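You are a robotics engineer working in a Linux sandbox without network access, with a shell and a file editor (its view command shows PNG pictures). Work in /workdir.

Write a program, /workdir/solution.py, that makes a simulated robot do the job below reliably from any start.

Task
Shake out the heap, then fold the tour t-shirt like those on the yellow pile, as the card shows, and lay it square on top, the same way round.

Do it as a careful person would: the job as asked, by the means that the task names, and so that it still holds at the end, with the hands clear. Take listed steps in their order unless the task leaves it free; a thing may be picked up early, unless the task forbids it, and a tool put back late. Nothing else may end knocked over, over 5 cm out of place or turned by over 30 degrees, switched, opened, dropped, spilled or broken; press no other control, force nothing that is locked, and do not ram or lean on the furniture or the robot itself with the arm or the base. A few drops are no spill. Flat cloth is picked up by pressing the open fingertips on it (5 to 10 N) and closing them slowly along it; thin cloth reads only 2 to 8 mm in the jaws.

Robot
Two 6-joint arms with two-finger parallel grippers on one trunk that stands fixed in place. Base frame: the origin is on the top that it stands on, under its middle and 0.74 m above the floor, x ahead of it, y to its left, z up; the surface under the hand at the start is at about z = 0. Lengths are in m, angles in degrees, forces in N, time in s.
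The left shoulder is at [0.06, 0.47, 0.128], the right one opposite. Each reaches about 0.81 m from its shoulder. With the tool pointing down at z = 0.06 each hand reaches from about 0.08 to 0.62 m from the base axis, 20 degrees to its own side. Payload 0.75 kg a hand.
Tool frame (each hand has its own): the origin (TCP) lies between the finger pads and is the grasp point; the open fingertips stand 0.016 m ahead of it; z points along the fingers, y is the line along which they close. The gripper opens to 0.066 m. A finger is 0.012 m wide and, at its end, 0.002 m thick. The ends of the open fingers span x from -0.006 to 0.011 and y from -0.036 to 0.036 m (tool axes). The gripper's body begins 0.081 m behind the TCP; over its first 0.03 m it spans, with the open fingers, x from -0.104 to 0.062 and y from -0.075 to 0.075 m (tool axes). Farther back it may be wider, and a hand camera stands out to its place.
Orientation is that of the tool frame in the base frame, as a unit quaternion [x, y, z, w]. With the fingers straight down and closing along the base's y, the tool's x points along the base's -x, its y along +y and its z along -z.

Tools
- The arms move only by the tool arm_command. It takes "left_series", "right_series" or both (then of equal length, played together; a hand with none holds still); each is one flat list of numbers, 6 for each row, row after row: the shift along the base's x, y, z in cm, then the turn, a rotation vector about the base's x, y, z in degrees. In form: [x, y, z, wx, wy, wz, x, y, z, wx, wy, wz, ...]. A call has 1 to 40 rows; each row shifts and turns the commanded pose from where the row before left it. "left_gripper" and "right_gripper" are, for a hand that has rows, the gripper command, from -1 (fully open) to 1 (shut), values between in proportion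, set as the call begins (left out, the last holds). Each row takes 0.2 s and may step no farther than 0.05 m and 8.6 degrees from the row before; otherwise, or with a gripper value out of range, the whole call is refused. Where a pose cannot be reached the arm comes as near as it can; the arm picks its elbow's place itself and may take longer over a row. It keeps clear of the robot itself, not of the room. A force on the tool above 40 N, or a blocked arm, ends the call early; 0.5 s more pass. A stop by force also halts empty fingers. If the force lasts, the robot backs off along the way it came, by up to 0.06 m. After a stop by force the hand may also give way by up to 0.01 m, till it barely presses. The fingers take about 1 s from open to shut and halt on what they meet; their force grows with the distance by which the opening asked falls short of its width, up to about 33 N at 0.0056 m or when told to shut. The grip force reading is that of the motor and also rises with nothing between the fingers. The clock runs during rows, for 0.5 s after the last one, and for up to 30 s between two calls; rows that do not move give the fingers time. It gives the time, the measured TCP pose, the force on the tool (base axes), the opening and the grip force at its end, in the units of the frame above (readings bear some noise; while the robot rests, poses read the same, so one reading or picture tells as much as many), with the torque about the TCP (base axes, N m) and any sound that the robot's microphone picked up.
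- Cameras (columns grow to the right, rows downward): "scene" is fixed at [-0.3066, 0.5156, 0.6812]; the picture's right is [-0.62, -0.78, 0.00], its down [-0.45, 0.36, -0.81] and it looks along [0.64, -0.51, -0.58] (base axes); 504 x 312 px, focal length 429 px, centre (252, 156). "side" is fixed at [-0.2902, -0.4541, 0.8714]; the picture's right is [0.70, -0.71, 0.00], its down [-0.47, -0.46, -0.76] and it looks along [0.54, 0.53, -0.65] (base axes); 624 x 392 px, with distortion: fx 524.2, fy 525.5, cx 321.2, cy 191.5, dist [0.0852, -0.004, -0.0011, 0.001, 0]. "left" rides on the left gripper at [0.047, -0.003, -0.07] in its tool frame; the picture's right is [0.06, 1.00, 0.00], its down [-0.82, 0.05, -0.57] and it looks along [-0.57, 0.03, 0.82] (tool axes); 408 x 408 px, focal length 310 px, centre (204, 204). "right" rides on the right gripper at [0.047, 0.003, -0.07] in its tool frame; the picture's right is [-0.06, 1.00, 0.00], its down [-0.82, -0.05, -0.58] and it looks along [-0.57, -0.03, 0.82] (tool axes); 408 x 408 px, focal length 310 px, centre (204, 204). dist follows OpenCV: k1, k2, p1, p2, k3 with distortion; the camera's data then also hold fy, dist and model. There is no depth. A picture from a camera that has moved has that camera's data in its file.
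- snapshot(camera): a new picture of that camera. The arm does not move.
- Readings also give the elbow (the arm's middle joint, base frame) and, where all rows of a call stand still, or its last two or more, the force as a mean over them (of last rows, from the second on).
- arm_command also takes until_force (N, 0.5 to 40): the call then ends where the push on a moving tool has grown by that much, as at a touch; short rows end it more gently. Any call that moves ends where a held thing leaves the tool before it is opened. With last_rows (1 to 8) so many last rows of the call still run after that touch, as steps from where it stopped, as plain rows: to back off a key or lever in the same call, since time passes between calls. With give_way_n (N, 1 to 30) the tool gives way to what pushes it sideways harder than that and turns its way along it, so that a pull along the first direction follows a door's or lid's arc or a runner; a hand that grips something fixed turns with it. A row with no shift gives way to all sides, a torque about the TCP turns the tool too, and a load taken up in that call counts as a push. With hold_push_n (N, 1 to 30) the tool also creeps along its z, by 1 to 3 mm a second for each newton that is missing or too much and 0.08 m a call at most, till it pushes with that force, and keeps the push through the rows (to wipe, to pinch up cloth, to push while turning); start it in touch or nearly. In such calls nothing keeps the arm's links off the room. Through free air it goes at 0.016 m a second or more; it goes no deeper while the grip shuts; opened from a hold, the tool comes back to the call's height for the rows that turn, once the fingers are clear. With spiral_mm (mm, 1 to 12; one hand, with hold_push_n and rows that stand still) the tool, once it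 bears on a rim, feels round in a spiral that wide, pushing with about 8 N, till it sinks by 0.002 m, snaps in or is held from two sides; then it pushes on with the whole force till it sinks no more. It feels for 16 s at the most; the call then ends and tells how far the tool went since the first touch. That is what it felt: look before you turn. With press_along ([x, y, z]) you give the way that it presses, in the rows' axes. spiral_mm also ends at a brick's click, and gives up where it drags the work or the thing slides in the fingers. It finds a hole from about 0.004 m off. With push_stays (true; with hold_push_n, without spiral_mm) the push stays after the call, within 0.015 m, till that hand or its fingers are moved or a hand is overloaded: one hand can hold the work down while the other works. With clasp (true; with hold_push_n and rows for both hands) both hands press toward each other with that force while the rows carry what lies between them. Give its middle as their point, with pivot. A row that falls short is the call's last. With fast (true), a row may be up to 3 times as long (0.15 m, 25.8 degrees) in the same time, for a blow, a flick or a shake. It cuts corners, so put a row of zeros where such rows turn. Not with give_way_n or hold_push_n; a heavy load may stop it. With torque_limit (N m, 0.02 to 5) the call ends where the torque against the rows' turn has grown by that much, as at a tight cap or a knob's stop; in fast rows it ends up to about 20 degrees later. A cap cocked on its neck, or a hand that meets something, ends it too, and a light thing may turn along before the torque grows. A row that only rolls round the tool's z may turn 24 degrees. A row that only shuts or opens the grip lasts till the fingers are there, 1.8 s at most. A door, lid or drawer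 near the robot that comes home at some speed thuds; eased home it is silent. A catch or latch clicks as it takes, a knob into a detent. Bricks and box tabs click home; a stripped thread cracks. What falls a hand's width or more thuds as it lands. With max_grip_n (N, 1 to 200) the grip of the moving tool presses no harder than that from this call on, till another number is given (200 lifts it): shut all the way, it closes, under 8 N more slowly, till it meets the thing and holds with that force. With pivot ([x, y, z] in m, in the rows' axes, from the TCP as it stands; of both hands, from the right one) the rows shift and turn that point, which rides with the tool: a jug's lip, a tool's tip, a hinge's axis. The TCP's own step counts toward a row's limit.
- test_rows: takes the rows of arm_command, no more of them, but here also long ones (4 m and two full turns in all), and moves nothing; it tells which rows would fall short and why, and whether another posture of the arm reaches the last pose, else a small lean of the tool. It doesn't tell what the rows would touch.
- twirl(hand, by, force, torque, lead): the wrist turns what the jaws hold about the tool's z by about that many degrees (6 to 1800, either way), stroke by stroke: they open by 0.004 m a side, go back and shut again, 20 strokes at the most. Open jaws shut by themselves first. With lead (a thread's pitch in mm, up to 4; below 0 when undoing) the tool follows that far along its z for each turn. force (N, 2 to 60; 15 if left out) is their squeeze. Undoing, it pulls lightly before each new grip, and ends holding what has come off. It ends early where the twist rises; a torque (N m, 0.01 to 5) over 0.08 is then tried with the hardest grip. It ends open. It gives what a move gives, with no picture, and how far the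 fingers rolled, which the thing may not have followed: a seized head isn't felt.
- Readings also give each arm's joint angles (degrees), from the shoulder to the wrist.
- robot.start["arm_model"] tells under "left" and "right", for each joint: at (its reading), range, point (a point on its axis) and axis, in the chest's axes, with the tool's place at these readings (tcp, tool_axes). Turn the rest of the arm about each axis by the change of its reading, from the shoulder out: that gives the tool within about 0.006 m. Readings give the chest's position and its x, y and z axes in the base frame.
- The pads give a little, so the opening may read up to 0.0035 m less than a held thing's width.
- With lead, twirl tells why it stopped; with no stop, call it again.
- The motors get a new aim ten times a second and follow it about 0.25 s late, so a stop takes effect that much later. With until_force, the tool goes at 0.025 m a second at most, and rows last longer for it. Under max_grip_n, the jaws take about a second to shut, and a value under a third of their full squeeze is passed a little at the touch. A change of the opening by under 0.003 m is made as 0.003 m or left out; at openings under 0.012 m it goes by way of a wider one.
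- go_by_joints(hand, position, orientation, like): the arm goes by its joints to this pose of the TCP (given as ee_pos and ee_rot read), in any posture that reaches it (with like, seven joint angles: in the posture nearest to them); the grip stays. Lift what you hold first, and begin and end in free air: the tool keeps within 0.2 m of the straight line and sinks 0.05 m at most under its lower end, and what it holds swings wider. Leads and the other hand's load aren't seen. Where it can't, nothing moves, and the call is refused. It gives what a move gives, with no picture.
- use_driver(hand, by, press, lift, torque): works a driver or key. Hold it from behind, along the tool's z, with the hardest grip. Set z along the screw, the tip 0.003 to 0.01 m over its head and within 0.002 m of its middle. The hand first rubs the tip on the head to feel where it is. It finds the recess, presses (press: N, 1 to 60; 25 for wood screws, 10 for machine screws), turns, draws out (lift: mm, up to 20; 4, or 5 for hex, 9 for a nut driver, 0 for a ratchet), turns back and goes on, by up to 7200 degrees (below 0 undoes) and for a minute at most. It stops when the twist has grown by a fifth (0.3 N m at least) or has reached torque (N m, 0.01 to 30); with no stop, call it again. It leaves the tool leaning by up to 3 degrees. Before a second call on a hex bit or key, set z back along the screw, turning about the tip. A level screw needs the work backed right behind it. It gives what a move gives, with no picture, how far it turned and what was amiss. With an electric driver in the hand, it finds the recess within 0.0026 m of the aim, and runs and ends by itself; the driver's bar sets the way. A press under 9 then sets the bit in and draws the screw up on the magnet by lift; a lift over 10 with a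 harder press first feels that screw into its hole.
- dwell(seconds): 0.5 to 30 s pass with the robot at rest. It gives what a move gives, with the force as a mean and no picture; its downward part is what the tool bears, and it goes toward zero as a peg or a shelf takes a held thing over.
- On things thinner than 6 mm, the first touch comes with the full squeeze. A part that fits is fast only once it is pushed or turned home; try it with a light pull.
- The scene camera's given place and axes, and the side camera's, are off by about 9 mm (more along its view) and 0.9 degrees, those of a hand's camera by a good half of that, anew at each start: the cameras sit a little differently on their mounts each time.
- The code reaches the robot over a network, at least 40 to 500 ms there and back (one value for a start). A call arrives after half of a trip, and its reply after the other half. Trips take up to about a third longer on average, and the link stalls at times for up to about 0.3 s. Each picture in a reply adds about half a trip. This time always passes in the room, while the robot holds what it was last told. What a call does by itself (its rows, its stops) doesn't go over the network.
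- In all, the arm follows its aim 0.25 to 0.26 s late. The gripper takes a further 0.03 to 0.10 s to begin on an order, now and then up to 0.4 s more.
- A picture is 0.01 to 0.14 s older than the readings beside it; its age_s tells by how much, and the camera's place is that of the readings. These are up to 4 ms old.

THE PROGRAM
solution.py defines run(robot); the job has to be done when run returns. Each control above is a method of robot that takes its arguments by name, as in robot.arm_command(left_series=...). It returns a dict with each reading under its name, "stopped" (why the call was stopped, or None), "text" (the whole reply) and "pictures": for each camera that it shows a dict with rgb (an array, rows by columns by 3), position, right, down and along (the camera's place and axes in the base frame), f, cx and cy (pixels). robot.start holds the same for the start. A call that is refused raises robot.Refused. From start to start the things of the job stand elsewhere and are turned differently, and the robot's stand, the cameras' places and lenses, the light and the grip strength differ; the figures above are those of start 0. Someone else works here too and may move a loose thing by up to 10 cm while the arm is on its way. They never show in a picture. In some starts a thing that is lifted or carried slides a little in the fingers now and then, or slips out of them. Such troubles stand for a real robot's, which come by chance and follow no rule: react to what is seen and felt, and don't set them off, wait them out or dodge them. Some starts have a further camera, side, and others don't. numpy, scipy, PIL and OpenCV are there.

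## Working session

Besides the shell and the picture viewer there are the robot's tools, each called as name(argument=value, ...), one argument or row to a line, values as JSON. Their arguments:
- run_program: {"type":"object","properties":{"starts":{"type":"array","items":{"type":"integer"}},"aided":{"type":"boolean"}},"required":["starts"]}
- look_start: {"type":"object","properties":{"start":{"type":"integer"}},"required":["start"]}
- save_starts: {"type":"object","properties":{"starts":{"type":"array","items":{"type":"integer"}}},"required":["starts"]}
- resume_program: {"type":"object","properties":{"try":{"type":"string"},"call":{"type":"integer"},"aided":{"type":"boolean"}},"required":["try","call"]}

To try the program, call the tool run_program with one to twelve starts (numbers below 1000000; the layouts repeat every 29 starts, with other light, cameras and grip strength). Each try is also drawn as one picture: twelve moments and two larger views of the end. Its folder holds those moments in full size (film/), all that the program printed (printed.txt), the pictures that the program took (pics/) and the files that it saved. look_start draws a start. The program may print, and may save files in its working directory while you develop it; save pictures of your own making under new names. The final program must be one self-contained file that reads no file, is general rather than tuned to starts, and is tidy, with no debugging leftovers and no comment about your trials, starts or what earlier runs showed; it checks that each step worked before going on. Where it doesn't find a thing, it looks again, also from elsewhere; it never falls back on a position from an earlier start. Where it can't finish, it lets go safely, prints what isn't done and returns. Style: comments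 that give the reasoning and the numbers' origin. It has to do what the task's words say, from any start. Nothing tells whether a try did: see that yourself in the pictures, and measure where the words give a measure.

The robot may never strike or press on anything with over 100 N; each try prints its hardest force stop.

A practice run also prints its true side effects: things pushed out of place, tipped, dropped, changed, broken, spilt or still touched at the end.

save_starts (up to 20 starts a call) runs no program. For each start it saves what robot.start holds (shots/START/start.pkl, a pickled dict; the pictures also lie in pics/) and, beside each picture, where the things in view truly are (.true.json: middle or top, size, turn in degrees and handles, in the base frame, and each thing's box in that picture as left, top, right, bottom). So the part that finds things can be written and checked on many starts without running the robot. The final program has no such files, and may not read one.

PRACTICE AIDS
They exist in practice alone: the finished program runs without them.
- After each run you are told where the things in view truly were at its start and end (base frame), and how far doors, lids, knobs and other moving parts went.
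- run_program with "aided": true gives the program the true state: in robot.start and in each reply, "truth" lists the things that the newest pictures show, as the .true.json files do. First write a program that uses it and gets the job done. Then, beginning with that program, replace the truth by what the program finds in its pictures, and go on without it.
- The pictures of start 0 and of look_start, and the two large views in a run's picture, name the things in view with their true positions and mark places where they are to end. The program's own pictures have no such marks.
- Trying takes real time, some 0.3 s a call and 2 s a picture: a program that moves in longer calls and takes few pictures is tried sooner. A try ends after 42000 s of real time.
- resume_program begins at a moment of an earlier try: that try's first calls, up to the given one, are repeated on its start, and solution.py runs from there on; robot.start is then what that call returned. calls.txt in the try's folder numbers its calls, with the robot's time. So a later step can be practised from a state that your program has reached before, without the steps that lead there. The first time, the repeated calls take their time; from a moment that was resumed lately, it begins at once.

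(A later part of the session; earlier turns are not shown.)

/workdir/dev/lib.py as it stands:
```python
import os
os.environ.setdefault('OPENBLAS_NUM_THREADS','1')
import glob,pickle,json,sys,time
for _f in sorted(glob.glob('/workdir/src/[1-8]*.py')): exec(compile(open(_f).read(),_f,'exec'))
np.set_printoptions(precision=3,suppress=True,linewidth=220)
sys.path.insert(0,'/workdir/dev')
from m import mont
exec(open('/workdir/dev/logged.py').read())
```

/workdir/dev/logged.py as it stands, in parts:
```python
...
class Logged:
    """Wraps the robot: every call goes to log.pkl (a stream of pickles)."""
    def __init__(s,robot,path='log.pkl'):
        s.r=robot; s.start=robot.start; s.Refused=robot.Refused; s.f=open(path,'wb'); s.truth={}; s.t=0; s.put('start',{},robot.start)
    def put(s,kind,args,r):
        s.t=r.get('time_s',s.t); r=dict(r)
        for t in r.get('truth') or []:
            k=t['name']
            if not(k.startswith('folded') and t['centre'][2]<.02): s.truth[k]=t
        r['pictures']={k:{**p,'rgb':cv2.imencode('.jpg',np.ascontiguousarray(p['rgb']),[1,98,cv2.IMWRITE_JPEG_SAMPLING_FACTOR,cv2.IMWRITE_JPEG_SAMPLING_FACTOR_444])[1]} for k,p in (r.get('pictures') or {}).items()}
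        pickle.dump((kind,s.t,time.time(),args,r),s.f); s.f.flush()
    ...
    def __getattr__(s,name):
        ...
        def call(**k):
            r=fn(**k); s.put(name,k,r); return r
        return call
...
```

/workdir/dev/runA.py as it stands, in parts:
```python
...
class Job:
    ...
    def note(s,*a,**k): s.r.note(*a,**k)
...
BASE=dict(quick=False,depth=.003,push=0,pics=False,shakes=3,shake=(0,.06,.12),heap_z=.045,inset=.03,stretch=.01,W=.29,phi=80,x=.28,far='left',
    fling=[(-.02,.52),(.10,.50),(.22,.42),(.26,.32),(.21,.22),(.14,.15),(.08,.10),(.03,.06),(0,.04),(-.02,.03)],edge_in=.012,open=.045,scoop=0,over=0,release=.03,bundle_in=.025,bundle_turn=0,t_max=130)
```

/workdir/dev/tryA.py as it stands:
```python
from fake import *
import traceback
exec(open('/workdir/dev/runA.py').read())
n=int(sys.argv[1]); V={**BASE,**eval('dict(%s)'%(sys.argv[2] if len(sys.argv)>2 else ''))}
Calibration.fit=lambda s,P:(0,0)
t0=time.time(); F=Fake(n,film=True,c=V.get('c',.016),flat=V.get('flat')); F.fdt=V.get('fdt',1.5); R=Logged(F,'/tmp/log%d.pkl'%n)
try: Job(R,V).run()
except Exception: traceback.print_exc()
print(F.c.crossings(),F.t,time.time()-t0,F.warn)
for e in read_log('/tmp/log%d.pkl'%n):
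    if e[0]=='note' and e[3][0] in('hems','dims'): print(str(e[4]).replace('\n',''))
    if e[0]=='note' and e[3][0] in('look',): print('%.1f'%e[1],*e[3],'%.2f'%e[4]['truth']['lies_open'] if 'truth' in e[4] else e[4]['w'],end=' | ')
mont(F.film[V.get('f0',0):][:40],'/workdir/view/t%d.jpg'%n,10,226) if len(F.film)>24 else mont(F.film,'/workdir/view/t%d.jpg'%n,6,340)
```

```bash
cd /workdir; cat dev/fake.py; cat dev/cloth.py
```

```text
"""Fake robot round the stand-in cloth."""
from lib import *
from cloth import Cloth,raster,normals,PAT
from scipy.spatial.transform import Slerp
class Refused(Exception): pass
def box(c,R,h):
    v=np.array([[i,j,k] for i in(-1,1) for j in(-1,1) for k in(-1,1)])*h@R.T+c
    return v,np.array([[0,1,3],[0,3,2],[4,6,7],[4,7,5],[0,4,5],[0,5,1],[2,3,7],[2,7,6],[0,2,6],[0,6,4],[1,5,7],[1,7,3]])
def rod(a,b,r):
    z=unit(b-a); x=unit(np.cross(z,[.3,.1,1.01])); return box((a+b)/2,np.c_[x,np.cross(z,x),z],[r,r,length(b-a)/2])
def things(n):
    d={}
    for f in sorted(glob.glob(f'/workdir/shots/{n}/pics/*.true.json')):
        for t in json.load(open(f))['things']:
            k=t['name']
            if k not in d or (k.startswith('folded') and t['centre'][2]>d[k]['centre'][2]): d[k]=t
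    r=np.random.default_rng(n)
    if 'folding card' not in d: d['folding card']=dict(name='folding card',centre=[r.uniform(.59,.64),r.uniform(-.13,.06),.133] if n!=22 else [-.4,0,.133],yaw=r.uniform(-100,-80))
    return d
def segdist(a,b,c,d):
    t=np.linspace(0,1,7)[:,None]; p=a+(b-a)*t; r=p-c; e=d-c; return length(r-np.clip(r@e/(e@e+1e-12),0,1)[:,None]*e).min()
class Fake:
    Refused=Refused
    def __init__(s,n,seed=0,aided=True,side=True,film=False,flat=None,miss=0,**kw):
        s.rng=rng=np.random.default_rng(seed*100+n); s.st=st=pickle.load(open(f'/workdir/shots/{n}/start.pkl','rb')); s.th=things(n); s.aided=aided; s.miss=miss
        s.c=c=Cloth(**kw); s.t=0; s.lat=.15; s.warn={}; s.grabs=[]; s.film=[] if film else None; s.tf=0
        p=s.th['folded tour t-shirt']; s.pile=np.array(p['centre'][:2]),p['yaw']; k=s.th['folding card']; s.card=np.array(k['centre'][:2]),k['yaw']
        c.BOX.np[:7]=[*s.pile[0],*toward(p['yaw'])[:2],.10-.012,.115-.012,.04-.012]
        s.cmd={h:(np.array(st[h+'_ee_pos']),Rotation.from_quat(st[h+'_ee_rot']).as_matrix()) for h in HANDS}
        s.q={h:joints(h,*s.cmd[h]) for h in HANDS}; s.hist={h:[s.q[h]]*8 for h in HANDS}; s.w={h:.066 for h in HANDS}; s.wt=dict(s.w); s.pin={h:None for h in HANDS}; s.f={h:0 for h in HANDS}
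        s.now={h:links(h,s.q[h]) for h in HANDS}
        g=cv2.resize(rng.normal(size=(60,700)).astype(np.float32),(1400,1400),interpolation=cv2.INTER_CUBIC); s.woodtex=1+.035*g.T
        s.cast={k:np.exp(rng.normal(size=3)*.03)*rng.uniform(.8,1.15) for k in('left','right','scene','side')}
        s.cams=[k for k in st['pictures'] if side or k!='side']
        if flat is not None: c.flat(*flat); c.run(30)
        else:
            hc=np.array(s.th['tour t-shirt']['centre'][:2]); c.flat((0,0),rng.uniform(0,360),rng.choice([-1,1])); i=rng.integers(len(c.T)); c.x[:,:2]+=hc-c.x[c.T[i],:2].mean(0); bx=c.BOX.np[0]; c.BOX.np[0]=9
            tri,w,_=c.cast(np.r_[hc,1],np.r_[hc,-1]); now=(c.x[c.T[tri]]*w[...,None]).sum(1)
            for d,T in(((0,0,.55),1),((0,0,0),1.),((0,0,-.43),.8)):
                m=int(T*250); c.pins(tri,w,now,now+d,m); c.run(m); now=now+d
            c.NC.np[1]=0; c.run(150); c.x[:,:2]+=hc-c.x[:,:2].mean(0); c.BOX.np[0]=bx
        s.start=s.reply(); s.start['pictures']={k:s.picture(k) for k in s.cams}
    def truth(s):
        c=s.c; x=c.x.astype(float); m=np.zeros((400,400),np.uint8)
        for t in np.round((x[c.T][...,:2]-x[:,:2].mean(0))*500+200).astype(np.int32): cv2.fillConvexPoly(m,t,1)
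        return [dict(name='tour t-shirt',centre=x.mean(0).tolist(),top_z=x[:,2].max(),own_corners=x[c.corners].tolist(),neck=x[c.neckv].mean(0).tolist(),lies_open=m.sum()*4e-6/(c.area/c.layers))]+[s.th[k] for k in('folded tour t-shirt','folding card')]
    def reply(s):
        r={'time_s':round(s.t,1),'stopped':None,'text':'','pictures':{}}
        for h in HANDS:
            _,_,p,R=s.now[h]; r[h+'_ee_pos']=p.tolist(); r[h+'_ee_rot']=Rotation.from_matrix(R).as_quat().tolist(); r[h+'_force']=[0,0,s.f[h]]
            r[h+'_width']=max(s.w[h],0 if s.pin[h] is None else .002); r[h+'_gripper_force']=25. if s.w[h]<.001 else 0.
        if s.aided: r['truth']=s.truth()
        return r
    def note(s,k,v):
        if v>s.warn.get(k,(0,))[0]: s.warn[k]=(round(float(v),3),round(s.t,1))
    def caps(s,h):
        e,w,p,R=s.now[h]; L=lambda *v:p+R@v
        return [(SHOULDER[h],e,.04),(e,w,.035),(w,L(0,0,-.11),.04),(L(0,-.055,-.1),L(0,.055,-.1),.022),(L(.045,0,-.075),L(-.085,0,-.1),.02),(L(0,0,-.07),L(0,0,-.01),.012)]
    def check(s):
        C={h:s.caps(h) for h in HANDS}; R=rz(s.card[1])
        for h in HANDS:
            for i,(a,b,r) in enumerate(C[h]):
                if i: s.note(h+' post',r+.025-segdist(a,b,np.zeros(3),UP)); s.note(h+' table',r-min(a[2],b[2]))
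                if i>2: s.note(h+' own base',r+.07-segdist(a,b,SHOULDER[h]*[1,1,0],SHOULDER[h]))
                p=(np.linspace(a,b,4)-at(s.card[0],0))@R; d=np.c_[abs(p[:,0])-.21,(abs(p[:,1])-.0965*(1-p[:,2]/.265))*.94,p[:,2]-.265]; s.note(h+' card',r-length(np.maximum(d,0)).min())
        for a,b,r in C['left'][1:]:
            for c,d,q in C['right'][1:]: s.note('arms',r+q-segdist(a,b,c,d))
    def grab(s,h):
        _,_,p,R=s.now[h]; w=s.w[h]; c=s.c; got=[]
        for x in(-.003,.007):
            for y in(-1,1): got.append(c.cast(p+R@[x,y*w/2,-.03],p+R@[x,y*w/2,TIP+.003])[:2])
            got.append(c.cast(p+R@[x,-w/2,.006],p+R@[x,w/2,.006])[:2])
        if sum(len(g[0]) for g in got)==0 or p[2]<.03:
            for x in(-.003,.007):
                for y in np.linspace(0,1,8)[::-1]:
                    g=[c.cast(p+R@[x,k*y*w/2,-.03],p+R@[x,k*y*w/2,TIP+.003])[:2] for k in(-1,1)]
                    if sum(len(a[0]) for a in g):
                        if y<1: got+=g
                        break
        tri=np.concatenate([g[0] for g in got])[:60]; W=np.vstack([g[1] for g in got])[:60]
        if len(tri):
            u=(c.uv[c.T[tri]]*W[...,None]).sum(1); from scipy.cluster.hierarchy import fclusterdata
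            g=fclusterdata(np.vstack([u,u[:1]]),.06,'distance')[:-1]; s.grabs.append('%s%s'%(h[0].upper(),''.join('(%d,%d)'%tuple(u[g==k].mean(0)*100) for k in set(g))))
        if len(tri) and s.rng.random()>=s.miss: s.pin[h]=[tri,W,((c.x[c.T[tri]]*W[...,None]).sum(1)-p)@R,w]
    def pinpos(s,h):
        tri,W,l,w0=s.pin[h]; _,_,p,R=s.now[h]; k=s.w[h]/w0; k2=.15+.85*k
        q=np.c_[l[:,0],l[:,1]*k2,TIP-.002+(l[:,2]-TIP+.002)*(.7+.3*k)]@R.T+p; q[:,2]=np.maximum(q[:,2],.002); return q
    def step(s,aim=None):
        c=s.c; old={h:s.pinpos(h) for h in HANDS if s.pin[h]}
        for h in HANDS:
            s.hist[h]=s.hist[h][1:]+[aim[h] if aim and h in aim else s.hist[h][-1]]; s.q[h]=s.q[h]+(s.hist[h][0]-s.q[h])*.18
            e,w,p,R=links(h,s.q[h]); s.w[h]+=np.clip(s.wt[h]-s.w[h],-.00132,.00132); low=(p+fingertips(R,s.w[h]))[:,2].min()
            s.f[h]=max(-low,0)*1700; s.note(h+' force',s.f[h]-20); s.now[h]=e,w,p+UP*max(-low,0),R
            if s.pin[h] and s.wt[h]>.004 and s.w[h]>.008: s.pin[h]=None
        H=[h for h in HANDS if s.pin[h]]
        if H: c.pins(np.concatenate([s.pin[h][0] for h in H]),np.vstack([s.pin[h][1] for h in H]),np.vstack([old[h] for h in H]),np.vstack([s.pinpos(h) for h in H]),5)
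        else: c.NC.np[1]=0
        if len(H)==2:
            a,b=[(c.uv[c.T[s.pin[h][0]]]*s.pin[h][1][...,None]).sum(1) for h in H]; s.note('overstretch',length(s.now['left'][2]-s.now['right'][2])-length(a[:,None]-b).min()-.03)
        ob=[(np.zeros(3),UP,.025),(np.zeros(3),UP*.001,.05),(at(SHOULDER['left'],-.02),at(SHOULDER['left'],.03),.085)]+[k for h in HANDS for k in s.caps(h)[2:5]]
        R=rz(s.card[1]); ob+=[(at(s.card[0],z)-R[:,0]*.18,at(s.card[0],z)+R[:,0]*.18,r) for z,r in((.02,.085),(.12,.05),(.2,.025))]
        for i,(a,b,r) in enumerate(ob): c.OB.np[i]=[*a,*(b-a),r,1/((b-a)@(b-a))]
        c.NC.np[2]=len(ob)
        if H or abs(c.V.np).mean()>.0015 or s.t<.1 or getattr(s,'awake',0)>0: c.run(5); s.awake=25 if H else getattr(s,'awake',0)-1
        s.t+=.02
        if s.film is not None and s.t>s.tf and(H or s.awake>0): s.tf=s.t+s.fdt; s.film.append(s.overview())
    fdt=1.0
    def overview(s):
        ims=[]
        for pos,look in(((.3,.1,1.25),(.3001,.1,0)),((-.8,.1,.55),(.3,.1,.25))):
            z=unit(np.subtract(look,pos)); x=np.array([0,-1.,0]); im=s.render(np.array(pos),np.c_[x,np.cross(z,x),z],300,120,85,240,170,None); ims.append(im[...,::-1].clip(0,255).astype(np.uint8))
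        im=np.vstack(ims); cv2.putText(im,'%.1f'%s.t,(2,12),0,.45,(255,255,255),1); return im
    def idle(s,T):
        for _ in range(round(T/.02)): s.step()
    def arm_command(s,fast=False,**k):
        rows={h:np.reshape(k[h+'_series'],(-1,6)) for h in HANDS if h+'_series' in k}; n={len(r) for r in rows.values()}
        if len(n)!=1 or not 1<=max(n)<=40: raise Refused('rows')
        for h,r in rows.items():
            if length(r[:,:3]).max()>5*(3 if fast else 1) or length(r[:,3:]).max()>8.6*(3 if fast else 1): raise Refused('step')
            if h+'_gripper' in k:
                if abs(k[h+'_gripper'])>1: raise Refused('grip')
                s.wt[h]=(1-k[h+'_gripper'])*.033
                if s.wt[h]<.004 and s.w[h]>.01 and not s.pin[h]: s.grab(h)
        for i in range(max(n)):
            a={h:s.hist[h][-1] for h in rows}; b={}
            for h,r in rows.items():
                s.cmd[h]=s.cmd[h][0]+r[i,:3]/100,turn(r[i,3:])@s.cmd[h][1]; q=joints(h,*s.cmd[h]); b[h]=np.clip(q,JOINT_LOW,JOINT_HIGH)
                s.note(h+' short',length(links(h,b[h])[2]-s.cmd[h][0])-.003); s.note(h+' limit',abs(b[h]-q).max()); s.note(h+' jump',abs(b[h]-a[h]).max()-45)
            for j in range(10): s.step({h:a[h]+(b[h]-a[h])*(j+1)/10 for h in rows})
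            s.check()
        s.idle(.5); r=s.reply(); s.idle(s.lat); return r
    def snapshot(s,camera):
        r={'pictures':{camera:s.picture(camera)}}
        if s.aided: r['truth']=s.truth()
        s.idle(s.lat*1.5); return r
    def picture(s,k):
        d=dict(s.st['pictures'][k]); d.pop('dist',None); d.pop('fy',None)
        if k in HANDS:
            _,_,p,R=s.now[k]; d['position']=p+R@MOUNT[k][0]; d['right'],d['down'],d['along']=(R@MOUNT[k][1]).T
        u,_,vt=np.linalg.svd(np.column_stack([d['right'],d['down'],d['along']])); h,w=d['rgb'].shape[:2]
        im=s.render(np.array(d['position']),u@vt,d['f'],d['cx'],d['cy'],w,h,k)
        d['rgb']=(blur(im*s.cast[k],.7)+s.rng.normal(size=im.shape)*1.5).clip(0,255).astype(np.uint8); return d
    def render(s,pos,R,f,cx,cy,w,h,cam):
        c=s.c; parts=[(c.x.astype(float),c.T)]; Rp=rz(s.pile[1]); Rc=rz(s.card[1]); C=at(s.card[0],0)
        parts.append(box(at(s.pile[0],.02),Rp,[.099,.115,.02]))
        parts.append((np.array([[i*.21,j*.0965,0 if j else .265] for j in(-1,0,1) for i in(-1,1)])@Rc.T+C,np.array([[0,1,3],[0,3,2],[2,3,5],[2,5,4]])))
        parts+=[rod(np.zeros(3),UP*.7,.018),rod(np.zeros(3),UP*.04,.042)]
        for k in HANDS:
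            e,wr,p,A=s.now[k]; parts+=[rod(at(SHOULDER[k],0),at(SHOULDER[k],.1),.075),rod(SHOULDER[k],e,.03),rod(e,wr,.025)]
            if k!=cam: parts+=[rod(wr,p-A[:,2]*.1,.03),box(p-A[:,2]*.1,A,[.025,.07,.018]),box(p+A@[-.02,0,-.095],A,[.08,.02,.018])]
            for y in(-1,1):
                o=max(s.w[k],.002)/2; parts.append((np.array([[-.004,y*o,TIP],[.008,y*o,TIP],[.016,y*o,-.05],[-.02,y*o,-.05],[0,y*(o+.025),-.05]])@A.T+p,np.array([[0,1,2],[0,2,3],[1,2,4],[0,1,4],[0,3,4]])))
        off=np.cumsum([0]+[len(v) for v,_ in parts]); X=np.vstack([v for v,_ in parts]); T=np.vstack([t+o for (_,t),o in zip(parts,off)]); kind=np.concatenate([[i]*len(t) for i,(_,t) in enumerate(parts)])
        p=(X-pos)@R; iz=np.where(p[:,2]>.005,1/np.maximum(p[:,2],.005),-1); ID,u,v,z=raster(p[:,:2]*f*abs(iz)[:,None]+[cx-.5,cy-.5],iz,T,w,h)
        yy,xx=np.mgrid[:h,:w]; d=np.dstack([(xx-cx+.5)/f,(yy-cy+.5)/f,np.ones((h,w))])@R.T; g=pos+d*(-pos[2]/np.minimum(d[...,2],-1e-4))[...,None]
        on=(g[...,0]>-.08)&(g[...,0]<.72)&(g[...,1]>-.85)&(g[...,1]<.55)
        im=np.where(on[...,None],cv2.remap(s.woodtex,((g[...,0]+.2)*900).astype(np.float32),((g[...,1]+.9)*900).astype(np.float32),1)[...,None]*[168,122,80],[95.,84,78])
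        m=ID>=0; t=ID[m]; W=np.c_[1-u[m]-v[m],u[m],v[m]]; fn=normals(X,T); vn=np.zeros_like(X)
        for j in range(3): np.add.at(vn,c.T[:,j],fn[:len(c.T)])
        k=kind[t]; col=np.tile([42.,40,40],(len(t),1)); n=fn[t]; cl=k==0; tc=c.T[t[cl]]; n[cl]=unit(unit((unit(vn)[tc]*W[cl,:,None]).sum(1))+.7*n[cl]); n*=-np.sign((n*d[m]).sum(1))[:,None]
        Y=np.array([198.,136,48]); col[k<2]=Y; col[k==2]=[215,205,200]
        def ink(sel,r,ok):
            i=np.nonzero(sel)[0]; col[i[ok&(r<.04)]]=[70,55,45]; col[i[ok&(r<.012)]]=[215,195,165]
        uv=(c.uv[tc]*W[cl,:,None]).sum(1); out=(fn[t[cl]]*d[m][cl]).sum(1)<0; ink(cl,length(uv-[0,c.pat['print_v']]),(c.TF[t[cl]]>0)&out); col[np.nonzero(cl)[0][~out]]*=1-.2*(c.layers-1)
        P=((X[T[t[k==1]]]*W[k==1,:,None]).sum(1)-at(s.pile[0],0))@Rp; ink(k==1,length(P[:,:2]-[0,-.032]),P[:,2]>.039)
        im[m]=col*(.5+.5*np.maximum(n@unit([.25,.3,.9]),0))[:,None]
        return im
"""Stand-in two-layer shirt (PBD, small steps)."""
import numpy as np, cv2
from scipy.spatial import Delaunay
from jit import *
# half pattern: u across, v from hem
PAT=dict(W=.15,L=.455,pit=.305,low=(.20,.268),tip=(.235,.345),sh=(.155,.432),neck=.058,front=.05,back=.015,print_v=.305)
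def inpoly(P,pts):
    c=P.astype(np.float32)*1000
    return np.array([cv2.pointPolygonTest(c,(float(x*1000),float(y*1000)),True) for x,y in pts])/1000
def make_mesh(p=PAT,s=.018,layers=2):
    def seg(*k,ends=True):
        o=[]
        for a,b in zip(k,k[1:]):
            a,b=np.array(a),np.array(b); n=max(1,round(np.linalg.norm(b-a)/s)); o+=[a+(b-a)*i/n for i in range(n)]
        o.append(np.array(k[-1])); return np.array(o if ends else o[1:-1])
    m=lambda a:a[::-1]*[-1,1]
    side=seg((p['W'],0),(p['W'],p['pit']),p['low']); cuff=seg(p['low'],p['tip'],ends=False); top=seg(p['tip'],p['sh'],(p['neck'],p['L'])); hem=seg((-p['W'],0),(p['W'],0),ends=False)
    uv=[];face=[];idx={};T=[];TF=[]
    for f,dep in ((1,p['front']),(-1,p['back'])) if layers==2 else ((1,p['back']),):
        n=round((2*p['neck']+dep)/s); t=np.pi*np.arange(1,n)/n
        neck=np.c_[p['neck']*np.cos(t),p['L']-dep*np.sin(t)] if f>0 else np.c_[np.linspace(1,-1,n+1)[1:-1]*p['neck'],p['L']-dep*np.sin(t)]
        parts=[(side,0),(cuff,f),(top,0),(neck,f),(m(top),0),(m(cuff),f),(m(side),0),(hem,f)]
        B=np.vstack([a for a,_ in parts]); fb=np.concatenate([[k]*len(a) for a,k in parts])
        g=np.array([((i+.5*(j%2))*s,j*s*.866) for j in range(1,40) for i in range(-20,20)]); g=g[inpoly(B,g)>.55*s]
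        P=np.vstack([B,g]); ff=np.r_[fb,[f]*len(g)]
        for it in range(8):
            tri=Delaunay(P).simplices; tri=tri[inpoly(B,P[tri].mean(1))>1e-4]
            if it<7:
                S=np.zeros_like(P);C=np.zeros(len(P))
                for k in range(3): np.add.at(S,tri[:,k],P[tri].mean(1)); np.add.at(C,tri[:,k],1)
                P[len(B):]=(S/C[:,None])[len(B):]
        a,b=P[tri[:,1]]-P[tri[:,0]],P[tri[:,2]]-P[tri[:,0]]; fl=(a[:,0]*b[:,1]-a[:,1]*b[:,0])*f<0; tri[fl]=tri[fl][:,::-1]
        ids=[]
        for q,k in zip(P,ff):
            key=(round(q[0],5),round(q[1],5),k)
            if key not in idx: idx[key]=len(uv); uv.append(q); face.append(k)
            ids.append(idx[key])
        T.append(np.array(ids)[tri]); TF+=[f]*len(tri)
    return np.array(uv),np.array(face),np.vstack(T),np.array(TF)
class Cloth:
    DT=1/1500; SUB=6
    def __init__(s,pat=PAT,c=.02,mu=.6,mut=.6,drag=1.0,h=.0035,res=.018,layers=2):
        s.pat=pat; uv,face,T,TF=make_mesh(pat,res,layers); s.layers=layers; s.uv,s.face,s.T,s.TF=uv,face,T,TF; N=s.N=len(uv); s.h=h
        E={}
        for t,f in zip(T,TF):
            for k in range(3): E.setdefault((min(t[k],t[k-1]),max(t[k],t[k-1])),[]).append((t[k-2],f))
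        Q=np.zeros((N,N)); cr=lambda a,b:abs(a[0]*b[1]-a[1]*b[0]); cot=lambda a,b:a@b/cr(a,b)
        for (a,b),o in E.items():
            if len(o)==2 and o[0][1]==o[1][1]:
                cc,d=o[0][0],o[1][0]; e0,e1,e2,e3,e4=uv[b]-uv[a],uv[cc]-uv[a],uv[d]-uv[a],uv[cc]-uv[b],uv[d]-uv[b]
                c1,c2,c3,c4=cot(e0,e1),cot(e0,e2),cot(-e0,e3),cot(-e0,e4); K=np.array([c3+c4,c1+c2,-c1-c3,-c2-c4]); ix=[a,b,cc,d]
                Q[np.ix_(ix,ix)]+=np.outer(K,K)/((cr(e0,e1)+cr(e0,e2))/2)
        s.area=sum(cr(uv[t[1]]-uv[t[0]],uv[t[2]]-uv[t[0]])/2 for t in T); Q/=s.area/N
        qi,qj=np.nonzero(abs(Q)>1e-6); QP=arr(np.searchsorted(qi,np.arange(N+1))); QJ=arr(qj*3); QV=arr(Q[qi,qj])
        ed=np.array(list(E)); col=np.zeros(len(ed),int); used=[set() for _ in range(N)]
        for k,(a,b) in enumerate(ed):
            col[k]=min(set(range(30))-used[a]-used[b]); used[a].add(col[k]); used[b].add(col[k])
        ed=s.ed=ed[np.argsort(col,kind='stable')]; NE=len(ed); EA,EB=arr(ed[:,0]*3),arr(ed[:,1]*3); s.el=np.linalg.norm(uv[ed[:,0]]-uv[ed[:,1]],axis=1); EL=arr(s.el)
        X,P,V,A,NR,N0=[Arr((N,3)) for _ in range(6)]; TS=arr(np.repeat(TF*1.,3)); s.X,s.V=X,V; UV=arr(np.c_[uv,face*1.]); TT=arr(T*3); NT=len(T)
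        MC=30000; CI=Arr((MC,4),'i'); CF=Arr((MC,10)); NC=s.NC=Arr(6,'i'); EP=Arr(300000,'i'); EM=Arr((NE,3)); EN=Arr(NE,'i'); H=Arr(1<<15,'i'); NX=Arr(N*3,'i'); ST=Arr(N*3,'i')
        PI=s.PI=Arr((200,4),'i'); PF=s.PF=Arr((200,12)); OB=s.OB=Arr((24,8)); BOX=s.BOX=Arr(8); PR=s.PR=arr(np.array([9.81*c**3,mu,mut,drag,.03,0.]))
        GH=s.GH=Arr((N,3)); OI=Arr(N*6,'i'); OF=Arr((N*6,8)); dt=s.DT; TB=dt*s.SUB; cell=.02
        cl=lambda x:toint((x+2.)*(1/cell))
        def pairs():
            ce=lambda x:toint((x+2.)*(1/(res+.006))); n=ivar(0)
            with For(0,1<<15) as i: H[i]=-1
            with For(0,NE) as e:
                ia,ib=EA[e],EB[e]; x=(X.v(ia)+X.v(ib))*.5; EM.sv(e*3,x); c0=[ce(x[k]) for k in range(3)]
                with For(c0[0]-1,c0[0]+2) as i:
                  with For(c0[1]-1,c0[1]+2) as j:
                    kxy=(i&31)*1024+(j&31)*32
                    with For(c0[2]-1,c0[2]+2) as z:
                      nx=ivar(H[kxy+(z&31)])
                      with For(0,999) as it:
                        with If(nx<0): it.set(999)
                        skip(nx<0); p=ivar(nx); nx.set(EN[p]); r=EM.v(p*3)-x; skip(r.dot(r)>(res+.003)**2); ic,id_=EA[p],EB[p]
                        skip((ia==ic)|(ia==id_)|(ib==ic)|(ib==id_)|(n>149990)); EP[n*2]=e; EP[n*2,1]=p; n.set(n+1)
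                k=(c0[0]&31)*1024+(c0[1]&31)*32+(c0[2]&31); EN[e]=H[k]; H[k]=e
            NC[4]=n
        def broad():
            with For(0,1<<15) as i: H[i]=-1
            with For(0,N*3,3) as i:
                x=X.v(i); k=(cl(x[0])&31)*1024+(cl(x[1])&31)*32+(cl(x[2])&31); NX[i]=H[k]; H[k]=i; NR.sv(i,Vec(0,0,0))
            n=ivar(0)
            with For(0,NT*3,3) as t:
                ia,ib,ic=TT[t],TT[t,1],TT[t,2]; a,b,c_=X.v(ia),X.v(ib),X.v(ic); e1,e2=b-a,c_-a; nn=e1.cross(e2); i2=1/(nn.dot(nn)+1e-16); nu=nn*sqrt(i2)
                for j in(ia,ib,ic): NR.sv(j,NR.v(j)+nu)
                g1=e2.cross(nn)*i2; g2=nn.cross(e1)*i2; vt=(V.v(ia)+V.v(ib)+V.v(ic))*(1/3); mg=h+.002+fmin(sqrt(vt.dot(vt))*TB,.005)
                lo=[cl(fmin(fmin(a[k],b[k]),c_[k])-mg) for k in range(3)]; hi=[cl(fmax(fmax(a[k],b[k]),c_[k])+mg)+1 for k in range(3)]
                skip((hi[0]-lo[0]>6)|(hi[1]-lo[1]>6)|(hi[2]-lo[2]>6))
                with For(lo[0],hi[0]) as x:
                  with For(lo[1],hi[1]) as y:
                    kxy=(x&31)*1024+(y&31)*32
                    with For(lo[2],hi[2]) as z:
                      nx=ivar(H[kxy+(z&31)])
                      with For(0,999) as it:
                        with If(nx<0): it.set(999)
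                        skip(nx<0); p=ivar(nx); nx.set(NX[p]); r=X.v(p)-a; u=r.dot(g1); v=r.dot(g2); w=1-u-v; d=r.dot(nu)
                        skip(fmin(fmin(fmin(u,v),w)+.12,mg-fabs(d))<0); skip((p==ia)|(p==ib)|(p==ic)|(n>=MC))
                        u=fmax(u,0);v=fmax(v,0);w=fmax(w,0); k=1/(u+v+w); u=u*k;v=v*k;w=w*k
                        q=r-e1*u-e2*v; ql=sqrt(q.dot(q))+1e-9; skip(ql>mg)
                        q=q*(1/ql); o=n*4; CI[o]=p;CI[o,1]=ia;CI[o,2]=ib;CI[o,3]=ic; o=n*10; CF.sv(o,q); CF[o,3]=1.; CF.sv(o,Vec(-w,-u,-v),4); CF[o,7]=1/(1+u*u+v*v+w*w)
                        CF[o,8]=h; n.set(n+1)
            with For(0,NC[4]*2,2) as e:
                e1,e2=EP[e],EP[e,1]; ia,ib,ic,id_=EA[e1],EB[e1],EA[e2],EB[e2]; a,c_=X.v(ia),X.v(ic); d1,d2,r=X.v(ib)-a,X.v(id_)-c_,a-c_
                aa,bb,ee,cc,ff=d1.dot(d1),d1.dot(d2),d2.dot(d2),d1.dot(r),d2.dot(r); den=1/(aa*ee-bb*bb+1e-12); u=(bb*ff-cc*ee)*den; v=(aa*ff-bb*cc)*den
                skip(fmin(fmin(u,1-u),fmin(v,1-v))<-.05); q=r+d1*u-d2*v; ql=sqrt(q.dot(q))+1e-9; skip((ql>h+.003)|(n>=MC))
                o=n*4; CI[o]=ia;CI[o,1]=ib;CI[o,2]=ic;CI[o,3]=id_; o=n*10; CF.sv(o,q*(1/ql)); CF[o,3]=1-u; CF.sv(o,Vec(u,v-1,-v),4); CF[o,7]=1/(2-2*u*(1-u)-2*v*(1-v)); CF[o,8]=h*.8; n.set(n+1)
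            NC[0]=n; m=ivar(0)
            with For(0,N*3,3) as i:
                x=X.v(i); v=V.v(i); nr=NR.v(i); nr=nr*(1/sqrt(nr.dot(nr)+1e-6)); N0.sv(i,nr); vn=v.dot(nr); A.sv(i,nr*(vn*(fabs(vn)+.1)*PR[3]*-1.)+Vec(0,0,-9.81)-v*.3)
                def add(nv,dist,mu_):
                    with If((dist<.012)&(m<N*6)):
                        OI[m]=i; o=m*8; OF.sv(o,nv); OF[o,3]=x.dot(nv)-fmax(dist,-.001); OF[o,4]=mu_; m.set(m+1)
                add(Vec(0,0,1),x[2]-h/2,PR[2])
                with For(0,NC[2]*8,8) as o:
                    r=x-OB.v(o); ax=OB.v(o,3); r=r-ax*clamp(r.dot(ax)*OB[o,7],0,1); d=sqrt(r.dot(r))+1e-9; add(r*(1/d),d-OB[o,6],.3)
                rx_,ry_=x[0]-BOX[0],x[1]-BOX[1]; lu,lv=rx_*BOX[2]+ry_*BOX[3],ry_*BOX[2]-rx_*BOX[3]
                du,dv,dz=lu-clamp(lu,-BOX[4],BOX[4]),lv-clamp(lv,-BOX[5],BOX[5]),fmax(x[2]-BOX[6],1e-5); d=sqrt(du*du+dv*dv+dz*dz)
                add(Vec(du*BOX[2]-dv*BOX[3],du*BOX[3]+dv*BOX[2],dz)*(1/d),d-.012-h/2,PR[1])
            NC[3]=m
        AB=Arr((N,3))
        def bend():
            with For(0,N) as i:
                f=Vec(0,0,0).var()
                with For(QP[i],QP[i,1]) as k: f.set(f+X.v(QJ[k])*QV[k])
                j=i*3; AB.sv(j,A.v(j)-f*PR[0])
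        def sub():
            with For(0,N*3) as i:
                x=X[i]; P[i]=x; X[i]=x+(V[i]+AB[i]*dt)*dt
            with For(0,NE) as e:
                a,b=EA[e],EB[e]; xa,xb=X.v(a),X.v(b); d=xb-xa; k=1-EL[e]/sqrt(d.dot(d)+1e-12); d=d*(fmax(k,k*.15)*.5); X.sv(a,xa+d); X.sv(b,xb-d)
            with For(0,NC[1]) as e:
                o=e*4; ix=[PI[o,k] for k in range(3)]; o=e*12; w=PF.v(o); tg=PF.v(o,3)+PF.v(o,6); PF.sv(o,tg,3)
                d=(tg-X.v(ix[0])*w[0]-X.v(ix[1])*w[1]-X.v(ix[2])*w[2]); d=d*(fmin(1,.003/sqrt(d.dot(d)+1e-12))/w.dot(w))
                for k in range(3): X.sv(ix[k],X.v(ix[k])+d*w[k])
            with For(0,NC[0]) as e:
                o=e*4; ix=[CI[o,k] for k in range(4)]; o=e*10; nv=CF.v(o); w=[CF[o,3+k] for k in range(4)]; xs=[X.v(j) for j in ix]
                r=xs[0]*w[0]+xs[1]*w[1]+xs[2]*w[2]+xs[3]*w[3]; pen=CF[o,8]-r.dot(nv); skip(pen<0)
                dv=r-(P.v(ix[0])*w[0]+P.v(ix[1])*w[1]+P.v(ix[2])*w[2]+P.v(ix[3])*w[3]); dn=dv.dot(nv); dv=dv-nv*dn
                pen=fmin(pen,fmax(-dn,0)+pen*pen*(.15/h)); d=(nv*pen-dv*fmin(1,PR[1]*pen/sqrt(dv.dot(dv)+1e-18)))*CF[o,7]
                for k in range(4): X.sv(ix[k],xs[k]+d*w[k])
            with For(0,NC[3]) as e:
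                i=OI[e]; o=e*8; x=X.v(i); nv=OF.v(o); pen=OF[o,3]-x.dot(nv); skip(pen<0)
                dv=x-P.v(i); dn=dv.dot(nv); dv=dv-nv*dn; pen=fmin(pen,fmax(-dn,0)+1e-4); X.sv(i,x+nv*pen-dv*fmin(1,OF[o,4]*pen/sqrt(dv.dot(dv)+1e-18)))
            with For(0,N*3) as i: V[i]=clamp((X[i]-P[i])*(1/dt),-3,3)
        def damp():
            with For(0,NE) as e:
                a,b=EA[e],EB[e]; va,vb=V.v(a),V.v(b); d=(vb-va)*PR[4]; V.sv(a,va+d); V.sv(b,vb-d)
        kp=kernel(pairs); s.nb=0; kb,k1,k2,k3=kernel(broad),kernel(bend),kernel(sub),kernel(damp)
        def block():
            if s.nb%3==0: kp()
            kb(); s.nb+=1
            for _ in range(s.SUB//2): k1();k2();k2()
            k3()
        s.block=block; BOX.np[:]=[9,9,1,0,.1,.1,.03,0]
        near=lambda q:int(np.argmin(np.linalg.norm(uv-q,axis=1)+abs(face)))
        s.corners=[near((-pat['W'],0)),near((pat['W'],0)),near(pat['tip']),near((-pat['tip'][0],pat['tip'][1]))]; s.neckv=[near((k*pat['neck'],pat['L'])) for k in(-1,1)]
        s.flat()
    @property
    def x(s): return s.X.np
    def flat(s,hem=(.28,-.03),phi=90,up=1):
        a=np.array([np.cos(np.radians(phi)),np.sin(np.radians(phi))]); r=np.array([a[1],-a[0]])*up
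        s.x[:,:2]=hem+s.uv[:,:1]*r+s.uv[:,1:]*a; s.x[:,2]=s.h*(1.1+.55*s.face*up); s.V.np[:]=0
    def pins(s,tri,w,now,to,n):
        k=len(tri); s.NC.np[1]=k
        if k: s.PI.np[:k,:3]=s.T[tri]*3; s.PF.np[:k,:3]=w; s.PF.np[:k,3:6]=now; s.PF.np[:k,6:9]=(to-now)/(n*s.SUB)
    def run(s,n):
        for _ in range(n): s.block()
    def cast(s,a,b):
        """triangles that the segment a-b crosses: index, weights, share of the way"""
        t=s.x[s.T].astype(float); d=b-a; e1,e2=t[:,1]-t[:,0],t[:,2]-t[:,0]; p=np.cross(d,e2); det=(e1*p).sum(1)+1e-18; r=a-t[:,0]
        u=(r*p).sum(1)/det; q=np.cross(r,e1); v=q@d/det; k=(e2*q).sum(1)/det; ok=np.nonzero((u>=0)&(v>=0)&(u+v<=1)&(k>=0)&(k<=1))[0]
        return ok,np.c_[1-u-v,u,v][ok],k[ok]
    def crossings(s):
        from scipy.spatial import cKDTree
        x=s.x.astype(float); L=cKDTree(x[s.ed].mean(1)).sparse_distance_matrix(cKDTree(x[s.T].mean(1)),.02,output_type='ndarray'); e,T=s.ed[L['i']],s.T[L['j']]
        ok=~(e[:,:,None]==T[:,None]).any((1,2)); e,t=x[e[ok]],x[T[ok]]; d=e[:,1]-e[:,0]; e1,e2=t[:,1]-t[:,0],t[:,2]-t[:,0]; p=np.cross(d,e2); det=(e1*p).sum(1)+1e-18; r=e[:,0]-t[:,0]
        u=(r*p).sum(1)/det; q=np.cross(r,e1); v=(q*d).sum(1)/det; k=(e2*q).sum(1)/det
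        hit=(u>0)&(v>0)&(u+v<1)&(k>0)&(k<1); s.hit=np.r_[s.ed[L['i']][ok][hit].ravel(),T[ok][hit].ravel()]; return int(hit.sum())
def make_raster(W,H,MV=12000,MT=16000):
    VX=Arr((MV,3)); TR=Arr((MT,3),'i'); NN=Arr(4,'i'); Z=Arr(W*H); ID=Arr(W*H,'i'); BU=Arr(W*H); BV=Arr(W*H); SZ=Arr(2)
    @kernel
    def k():
        with For(0,NN[0]) as t:
            o=t*3; a,b,c=VX.v(TR[o]),VX.v(TR[o,1]),VX.v(TR[o,2]); skip(fmin(fmin(a[2],b[2]),c[2])<=0)
            e1,e2=b-a,c-a; det=e1[0]*e2[1]-e1[1]*e2[0]; skip(fabs(det)<1e-6); det=1/det
            lo=[toint(clamp(fmin(fmin(a[j],b[j]),c[j])+.999,0,SZ[j])) for j in(0,1)]; hi=[toint(clamp(fmax(fmax(a[j],b[j]),c[j])+1,0,SZ[j])) for j in(0,1)]
            with For(lo[1],hi[1]) as y:
                ry=tofloat(y)-a[1]; row=y*NN[1]
                with For(lo[0],hi[0]) as x:
                    rx=tofloat(x)-a[0]; u=(rx*e2[1]-ry*e2[0])*det; v=(ry*e1[0]-rx*e1[1])*det; skip(fmin(fmin(u,v),1-u-v)<-1e-5)
                    z=a[2]+e1[2]*u+e2[2]*v; p=row+x; skip(z<Z[p]); Z[p]=z; ID[p]=t; BU[p]=u*b[2]/z; BV[p]=v*c[2]/z
    def raster(px,iz,T,w,h):
        VX.np[:len(px),:2]=px; VX.np[:len(px),2]=iz; TR.np[:len(T)]=T*3; NN.np[:2]=len(T),w; SZ.np[:]=w,h; Z.np[:w*h]=0; ID.np[:w*h]=-1; k()
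        return [a.np[:w*h].reshape(h,w).copy() for a in(ID,BU,BV,Z)]
    return raster
raster=make_raster(1300,900)
def normals(x,T):
    n=np.cross(x[T[:,1]]-x[T[:,0]],x[T[:,2]]-x[T[:,0]]); return n/(np.linalg.norm(n,axis=1,keepdims=True)+1e-12)
def quick(c,R=np.array([[0,-1,0],[-1,0,0],[0,0,-1.]]),centre=(.3,.15,0),sc=450,size=300):
    p=(c.x-centre)@R.T; ID,u,v,z=raster(p[:,:2]*sc+size/2,100-p[:,2],c.T,size,size); n=normals(c.x,c.T)@R.T
    sh=.35+.65*abs(n@np.array([.35,.35,.87])); col=np.where((c.TF>0)[:,None],[40,190,250],[90,220,170])*sh[:,None]; col[n[:,2]>0]=col[n[:,2]>0]*[3,.5,.5]
    im=np.where((ID>=0)[...,None],col[ID].clip(0,255),60).astype(np.uint8)
    for k,i in enumerate(c.corners): cv2.circle(im,tuple((p[i,:2]*sc+size/2).astype(int).tolist()),3,(0,0,255) if k<2 else (255,255,255),-1)
    return im
if __name__=='__main__':
    import time; from m import mont
    import sys; c=Cloth(**eval('dict(%s)'%sys.argv[1])); print(c.N,len(c.T),c.area); ims=[]; S=np.array([[0,-1,0],[0,0,-1],[1.,0,0]])
    def show(): ims.extend([quick(c),quick(c,S,(.3,.15,.3))]); print(c.NC.np,c.crossings(),abs(c.V.np).max(),c.x[:,2].max(),time.time()-t0)
    t0=time.time(); c.run(125); show()
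    def carry(p,way):
        tri,w,_=c.cast(np.r_[p,1],np.r_[p,-1]); now=(c.x[c.T[tri]]*w[...,None]).sum(1)
        for d,T in way:
            n=int(T*250); c.pins(tri,w,now,now+d,n); c.run(n); now=now+d
        c.NC.np[1]=0
    carry((.3,.2),[((0,0,.45),1.2),((0,0,0),1)]); show(); c.run(400); show()
    carry(c.x[c.corners[0],:2]*.93+c.x[:,:2].mean(0)*.07,[((0,0,.6),1.5)]+[((0,.1,0),.2),((0,-.1,0),.2)]*3+[((0,0,0),1)]); show(); c.run(400); show()
    c.flat(); carry((.42,0.),[((-.04,0,.03),.5),((-.04,0,-.025),.5)]); c.run(200); show()
    mont(ims,'/workdir/view/a.jpg',4,300)
```

```bash
cd /workdir; cat dev/jit.py | head -60; ls shots/0 shots/0/pics; cat shots/0/pics/000_scene.true.json
```

```text
"""Tiny tracing JIT: scalar float32/int32 code for x86-64 (EVEX), arrays at low absolute addresses."""
import ctypes,mmap,struct,numpy as np
from contextlib import contextmanager
_libc=ctypes.CDLL(None); _libc.mmap.restype=ctypes.c_void_p
_libc.mmap.argtypes=[ctypes.c_void_p,ctypes.c_size_t,ctypes.c_int,ctypes.c_int,ctypes.c_int,ctypes.c_long]
def _alloc(n,x=False):
    a=_libc.mmap(None,n,7 if x else 3,0x22|0x40,-1,0); assert a<2**31; return a
_CP=_alloc(1<<16); _consts={}
def _const(v):
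    b=struct.pack('f',v)
    if b not in _consts: _consts[b]=_CP+4*len(_consts); ctypes.memmove(_consts[b],b,4)
    return _consts[b]
IR=[];LOOPS=[];_n=[0]
def _new(): _n[0]+=1; return _n[0]
def emit(*a): IR.append(a)
class Cond:
    def __init__(s,*a): s.a=a
    def __and__(s,o): return Cond('and',s,o)
    def __or__(s,o): return Cond('or',s,o)
    def __bool__(s): raise TypeError
    def jump(s,when,L):
        k=s.a[0]
        if k in('and','or'):
            if (k=='and')!=when: s.a[1].jump(when,L); s.a[2].jump(when,L)
            else:
                M=_new(); s.a[1].jump(not when,M); s.a[2].jump(when,L); emit('label',M)
        else: emit('br',k if when else {'<':'>=','>':'<=','<=':'>','>=':'<','==':'!=','!=':'=='}[k],s.a[1],s.a[2],L)
class V:
    def __init__(s): s.id=_new()
    __hash__=lambda s:s.id
    def _b(s,op,a,b):
        if isinstance(a,Vec) or isinstance(b,Vec): return NotImplemented
        r=type(s)(); emit(op,r,a,b); return r
    def __add__(s,o): return s._b('add',s,o)
    __radd__=__add__
    def __sub__(s,o): return s._b('sub',s,o)
    def __rsub__(s,o): return s._b('sub',o,s)
    def __mul__(s,o): return s._b('mul',s,o)
    __rmul__=__mul__
    def __neg__(s): return s*-1
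    def __lt__(s,o): return Cond('<',s,o)
    def __gt__(s,o): return Cond('>',s,o)
    def __le__(s,o): return Cond('<=',s,o)
    def __ge__(s,o): return Cond('>=',s,o)
    def __eq__(s,o): return Cond('==',s,o)
    def __ne__(s,o): return Cond('!=',s,o)
    def set(s,o): emit('mov',s,o); return s
class F(V):
    def __truediv__(s,o): return s._b('div',s,o)
    def __rtruediv__(s,o): return s._b('div',o,s)
class I(V):
    def __and__(s,o): return s._b('and',s,o)
def fvar(v): return F().set(v)
def ivar(v): return I().set(v)
def fmin(a,b): r=F(); emit('min',r,a,b); return r
def fmax(a,b): r=F(); emit('max',r,a,b); return r
def fabs(a): return fmax(a,-a)
def clamp(a,l,h): return fmin(fmax(a,l),h)
def sqrt(a): r=F(); emit('sqrt',r,a); return r
def toint(a): r=I(); emit('f2i',r,a); return r
shots/0:
pics
start.pkl

shots/0/pics:
000_left.json
000_left.png
000_left.true.json
000_right.json
000_right.png
000_right.true.json
000_scene.json
000_scene.png
000_scene.true.json
000_side.json
000_side.png
000_side.true.json
{"time_s": 0.0, "things": [{"name": "tour t-shirt", "centre": [0.127, 0.139, 0.035], "corners": [[0.241, 0.109, 0.003], [0.075, 0.224, 0.061], [0.03, 0.14, 0.034], [0.144, 0.016, 0.005]], "top_z": 0.104, "own_corners": [[0.102, 0.199, 0.001], [0.149, 0.148, 0.001], [0.115, 0.033, 0.002], [0.087, 0.115, 0.001]], "lies_open": 0.17, "neck": [0.106, 0.124, 0.078], "box": [222, 208, 313, 286]}, {"name": "orange patch plug", "centre": [0.278, -0.539, 0.007], "size": [0.014, 0.014, 0.068], "yaw": 11.0, "tilt": 90, "foot_top_z": [0.0, 0.014], "box": [396, 110, 410, 119]}, {"name": "orange patch plug", "centre": [0.242, -0.539, 0.007], "size": [0.014, 0.014, 0.068], "yaw": 172.0, "tilt": 90, "foot_top_z": [0.0, 0.014], "box": [406, 114, 421, 124]}, {"name": "red patch plug",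 "centre": [0.203, -0.539, 0.007], "size": [0.014, 0.014, 0.068], "yaw": 8.0, "tilt": 90, "foot_top_z": [0.0, 0.014], "box": [417, 120, 432, 129]}, {"name": "orange patch lead", "centre": [0.26, -0.65, 0.003], "corners": [[0.276, -0.712, 0.002], [0.278, -0.571, 0.007], [0.242, -0.571, 0.007], [0.244, -0.712, 0.002]], "top_z": 0.007, "box": [410, 98, 445, 115]}, {"name": "folding card", "centre": [0.556, -0.136, 0.133], "size": [0.42, 0.193, 0.265], "yaw": -95.0, "tilt": 0, "foot_top_z": [0.0, 0.265], "box": [159, 16, 317, 163]}, {"name": "folded tour t-shirt", "centre": [0.061, -0.228, 0.031], "size": [0.215, 0.244, 0.021], "yaw": -74.0, "tilt": 0, "foot_top_z": [0.021, 0.041], "box": [342, 151, 464, 230]}]}
```

```bash
cd /workdir; cat > dev/build.py <<'E'
# usage: build.py runfile  -> solution.py (dev build)
import glob,sys
s=''.join(open(f).read()+'\n\n' for f in sorted(glob.glob('/workdir/src/[1-8]*.py')))
s+=open('/workdir/dev/logged.py').read()+''.join(open('/workdir/dev/'+f).read() for f in sys.argv[1:])
s='import os\nos.environ.setdefault("OPENBLAS_NUM_THREADS","1")\n'+s
open('/workdir/solution.py','w').write(s); compile(s,'s','exec')
E
python3 - <<'E'
import re
s=open('/workdir/dev/logged.py').read()
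s=s.replace("s.t=0; s.put('start'","s.t=0; s.until=1e18; s.put('start'").replace("            r=fn(**k); s.put","            if time.time()>s.until: raise TimeoutError('wall')\n            r=fn(**k); s.put")
open('/workdir/dev/logged.py','w').write(s)
E
cat > dev/goA.py <<'E'
LANES={0:dict(pics=True),
 28:dict(push=7,heap_z=.06,pics=True),
 21:dict(depth=.005,heap_z=.075,far='right'),
 11:dict(depth=.002,inset=.02,shakes=0,heap_z=.06,pics=True),
 8:dict(push=7,inset=.04,shake=(0,.1,.1),far='right'),
 18:dict(quick=True,heap_z=.06,pics=True),
 3:dict(quick=True,far='right',shakes=5,shake=(0,0,.14)),
 1:dict(quick=True,heap_z=.03,shakes=4,shake=(0,.14,0),depth=.004,inset=.025),
 2:dict(quick=True,heap_z=.06,shakes=0,push=6,stretch=.03),
 4:dict(depth=.004,inset=.025,heap_z=.06,shakes=2,stretch=.04,scoop=25),
 5:dict(quick=True,depth=.004,inset=.02,heap_z=.07,shakes=2,stretch=.02,open=.066,edge_in=.02),
 6:dict(depth=.003,inset=.015,heap_z=.05,shakes=2,shake=(0,0,.14),stretch=.025,open=.035)}
def run(robot):
    import traceback
    cv2.setNumThreads(1)
    R=Logged(robot); R.until=time.time()+100*60; V={**BASE,'t_max':100,**LANES[int(os.getcwd().split('start')[-1].split('_')[0])]}; R.note('variant',V=V)
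    try: Job(R,V).run()
    except Exception: R.note('error',text=traceback.format_exc())
E
python3 dev/build.py runA.py goA.py; ls runs; cd dev; timeout 500 python3 tryA.py 0 "quick=True,push=6,t_max=60" | tail -5
```

```text
003_start22
004_start3
005_start3
006_start0
006_start1
006_start11
006_start12
006_start14
006_start18
006_start21
006_start23
006_start28
006_start5
006_start8
006_start9
48 81.02000000000102 39.4995391368866 {'overstretch': (0.112, 74.2)}
27.2 look lay1 0.32 | {'C': array([[0.269, 0.322],       [0.238, 0.238]]), 'deep': [np.float64(0.05836345466974594), np.float64(0.0018285948801492868)]}
42.7 look fetch 0.48 | {'C': array([[ 0.34 ,  0.069],       [ 0.277, -0.059]]), 'deep': [np.float64(0.0683122300881661), np.float64(0.0014691942583313895)]}
59.7 look fetch 0.46 | {'C': array([[ 0.434,  0.069],       [ 0.273, -0.089]]), 'deep': [np.float64(0.001267710232624093), np.float64(0.0009168759965368822)]}
80.4 look hem lay 0.67 | Traceback (most recent call last):
  File "/workdir/dev/tryA.py", line 7, in <module>
    try: Job(R,V).run()
         ~~~~~~~~~~~~^^
  File "<string>", line 162, in run
lib.Trouble: not flat
```

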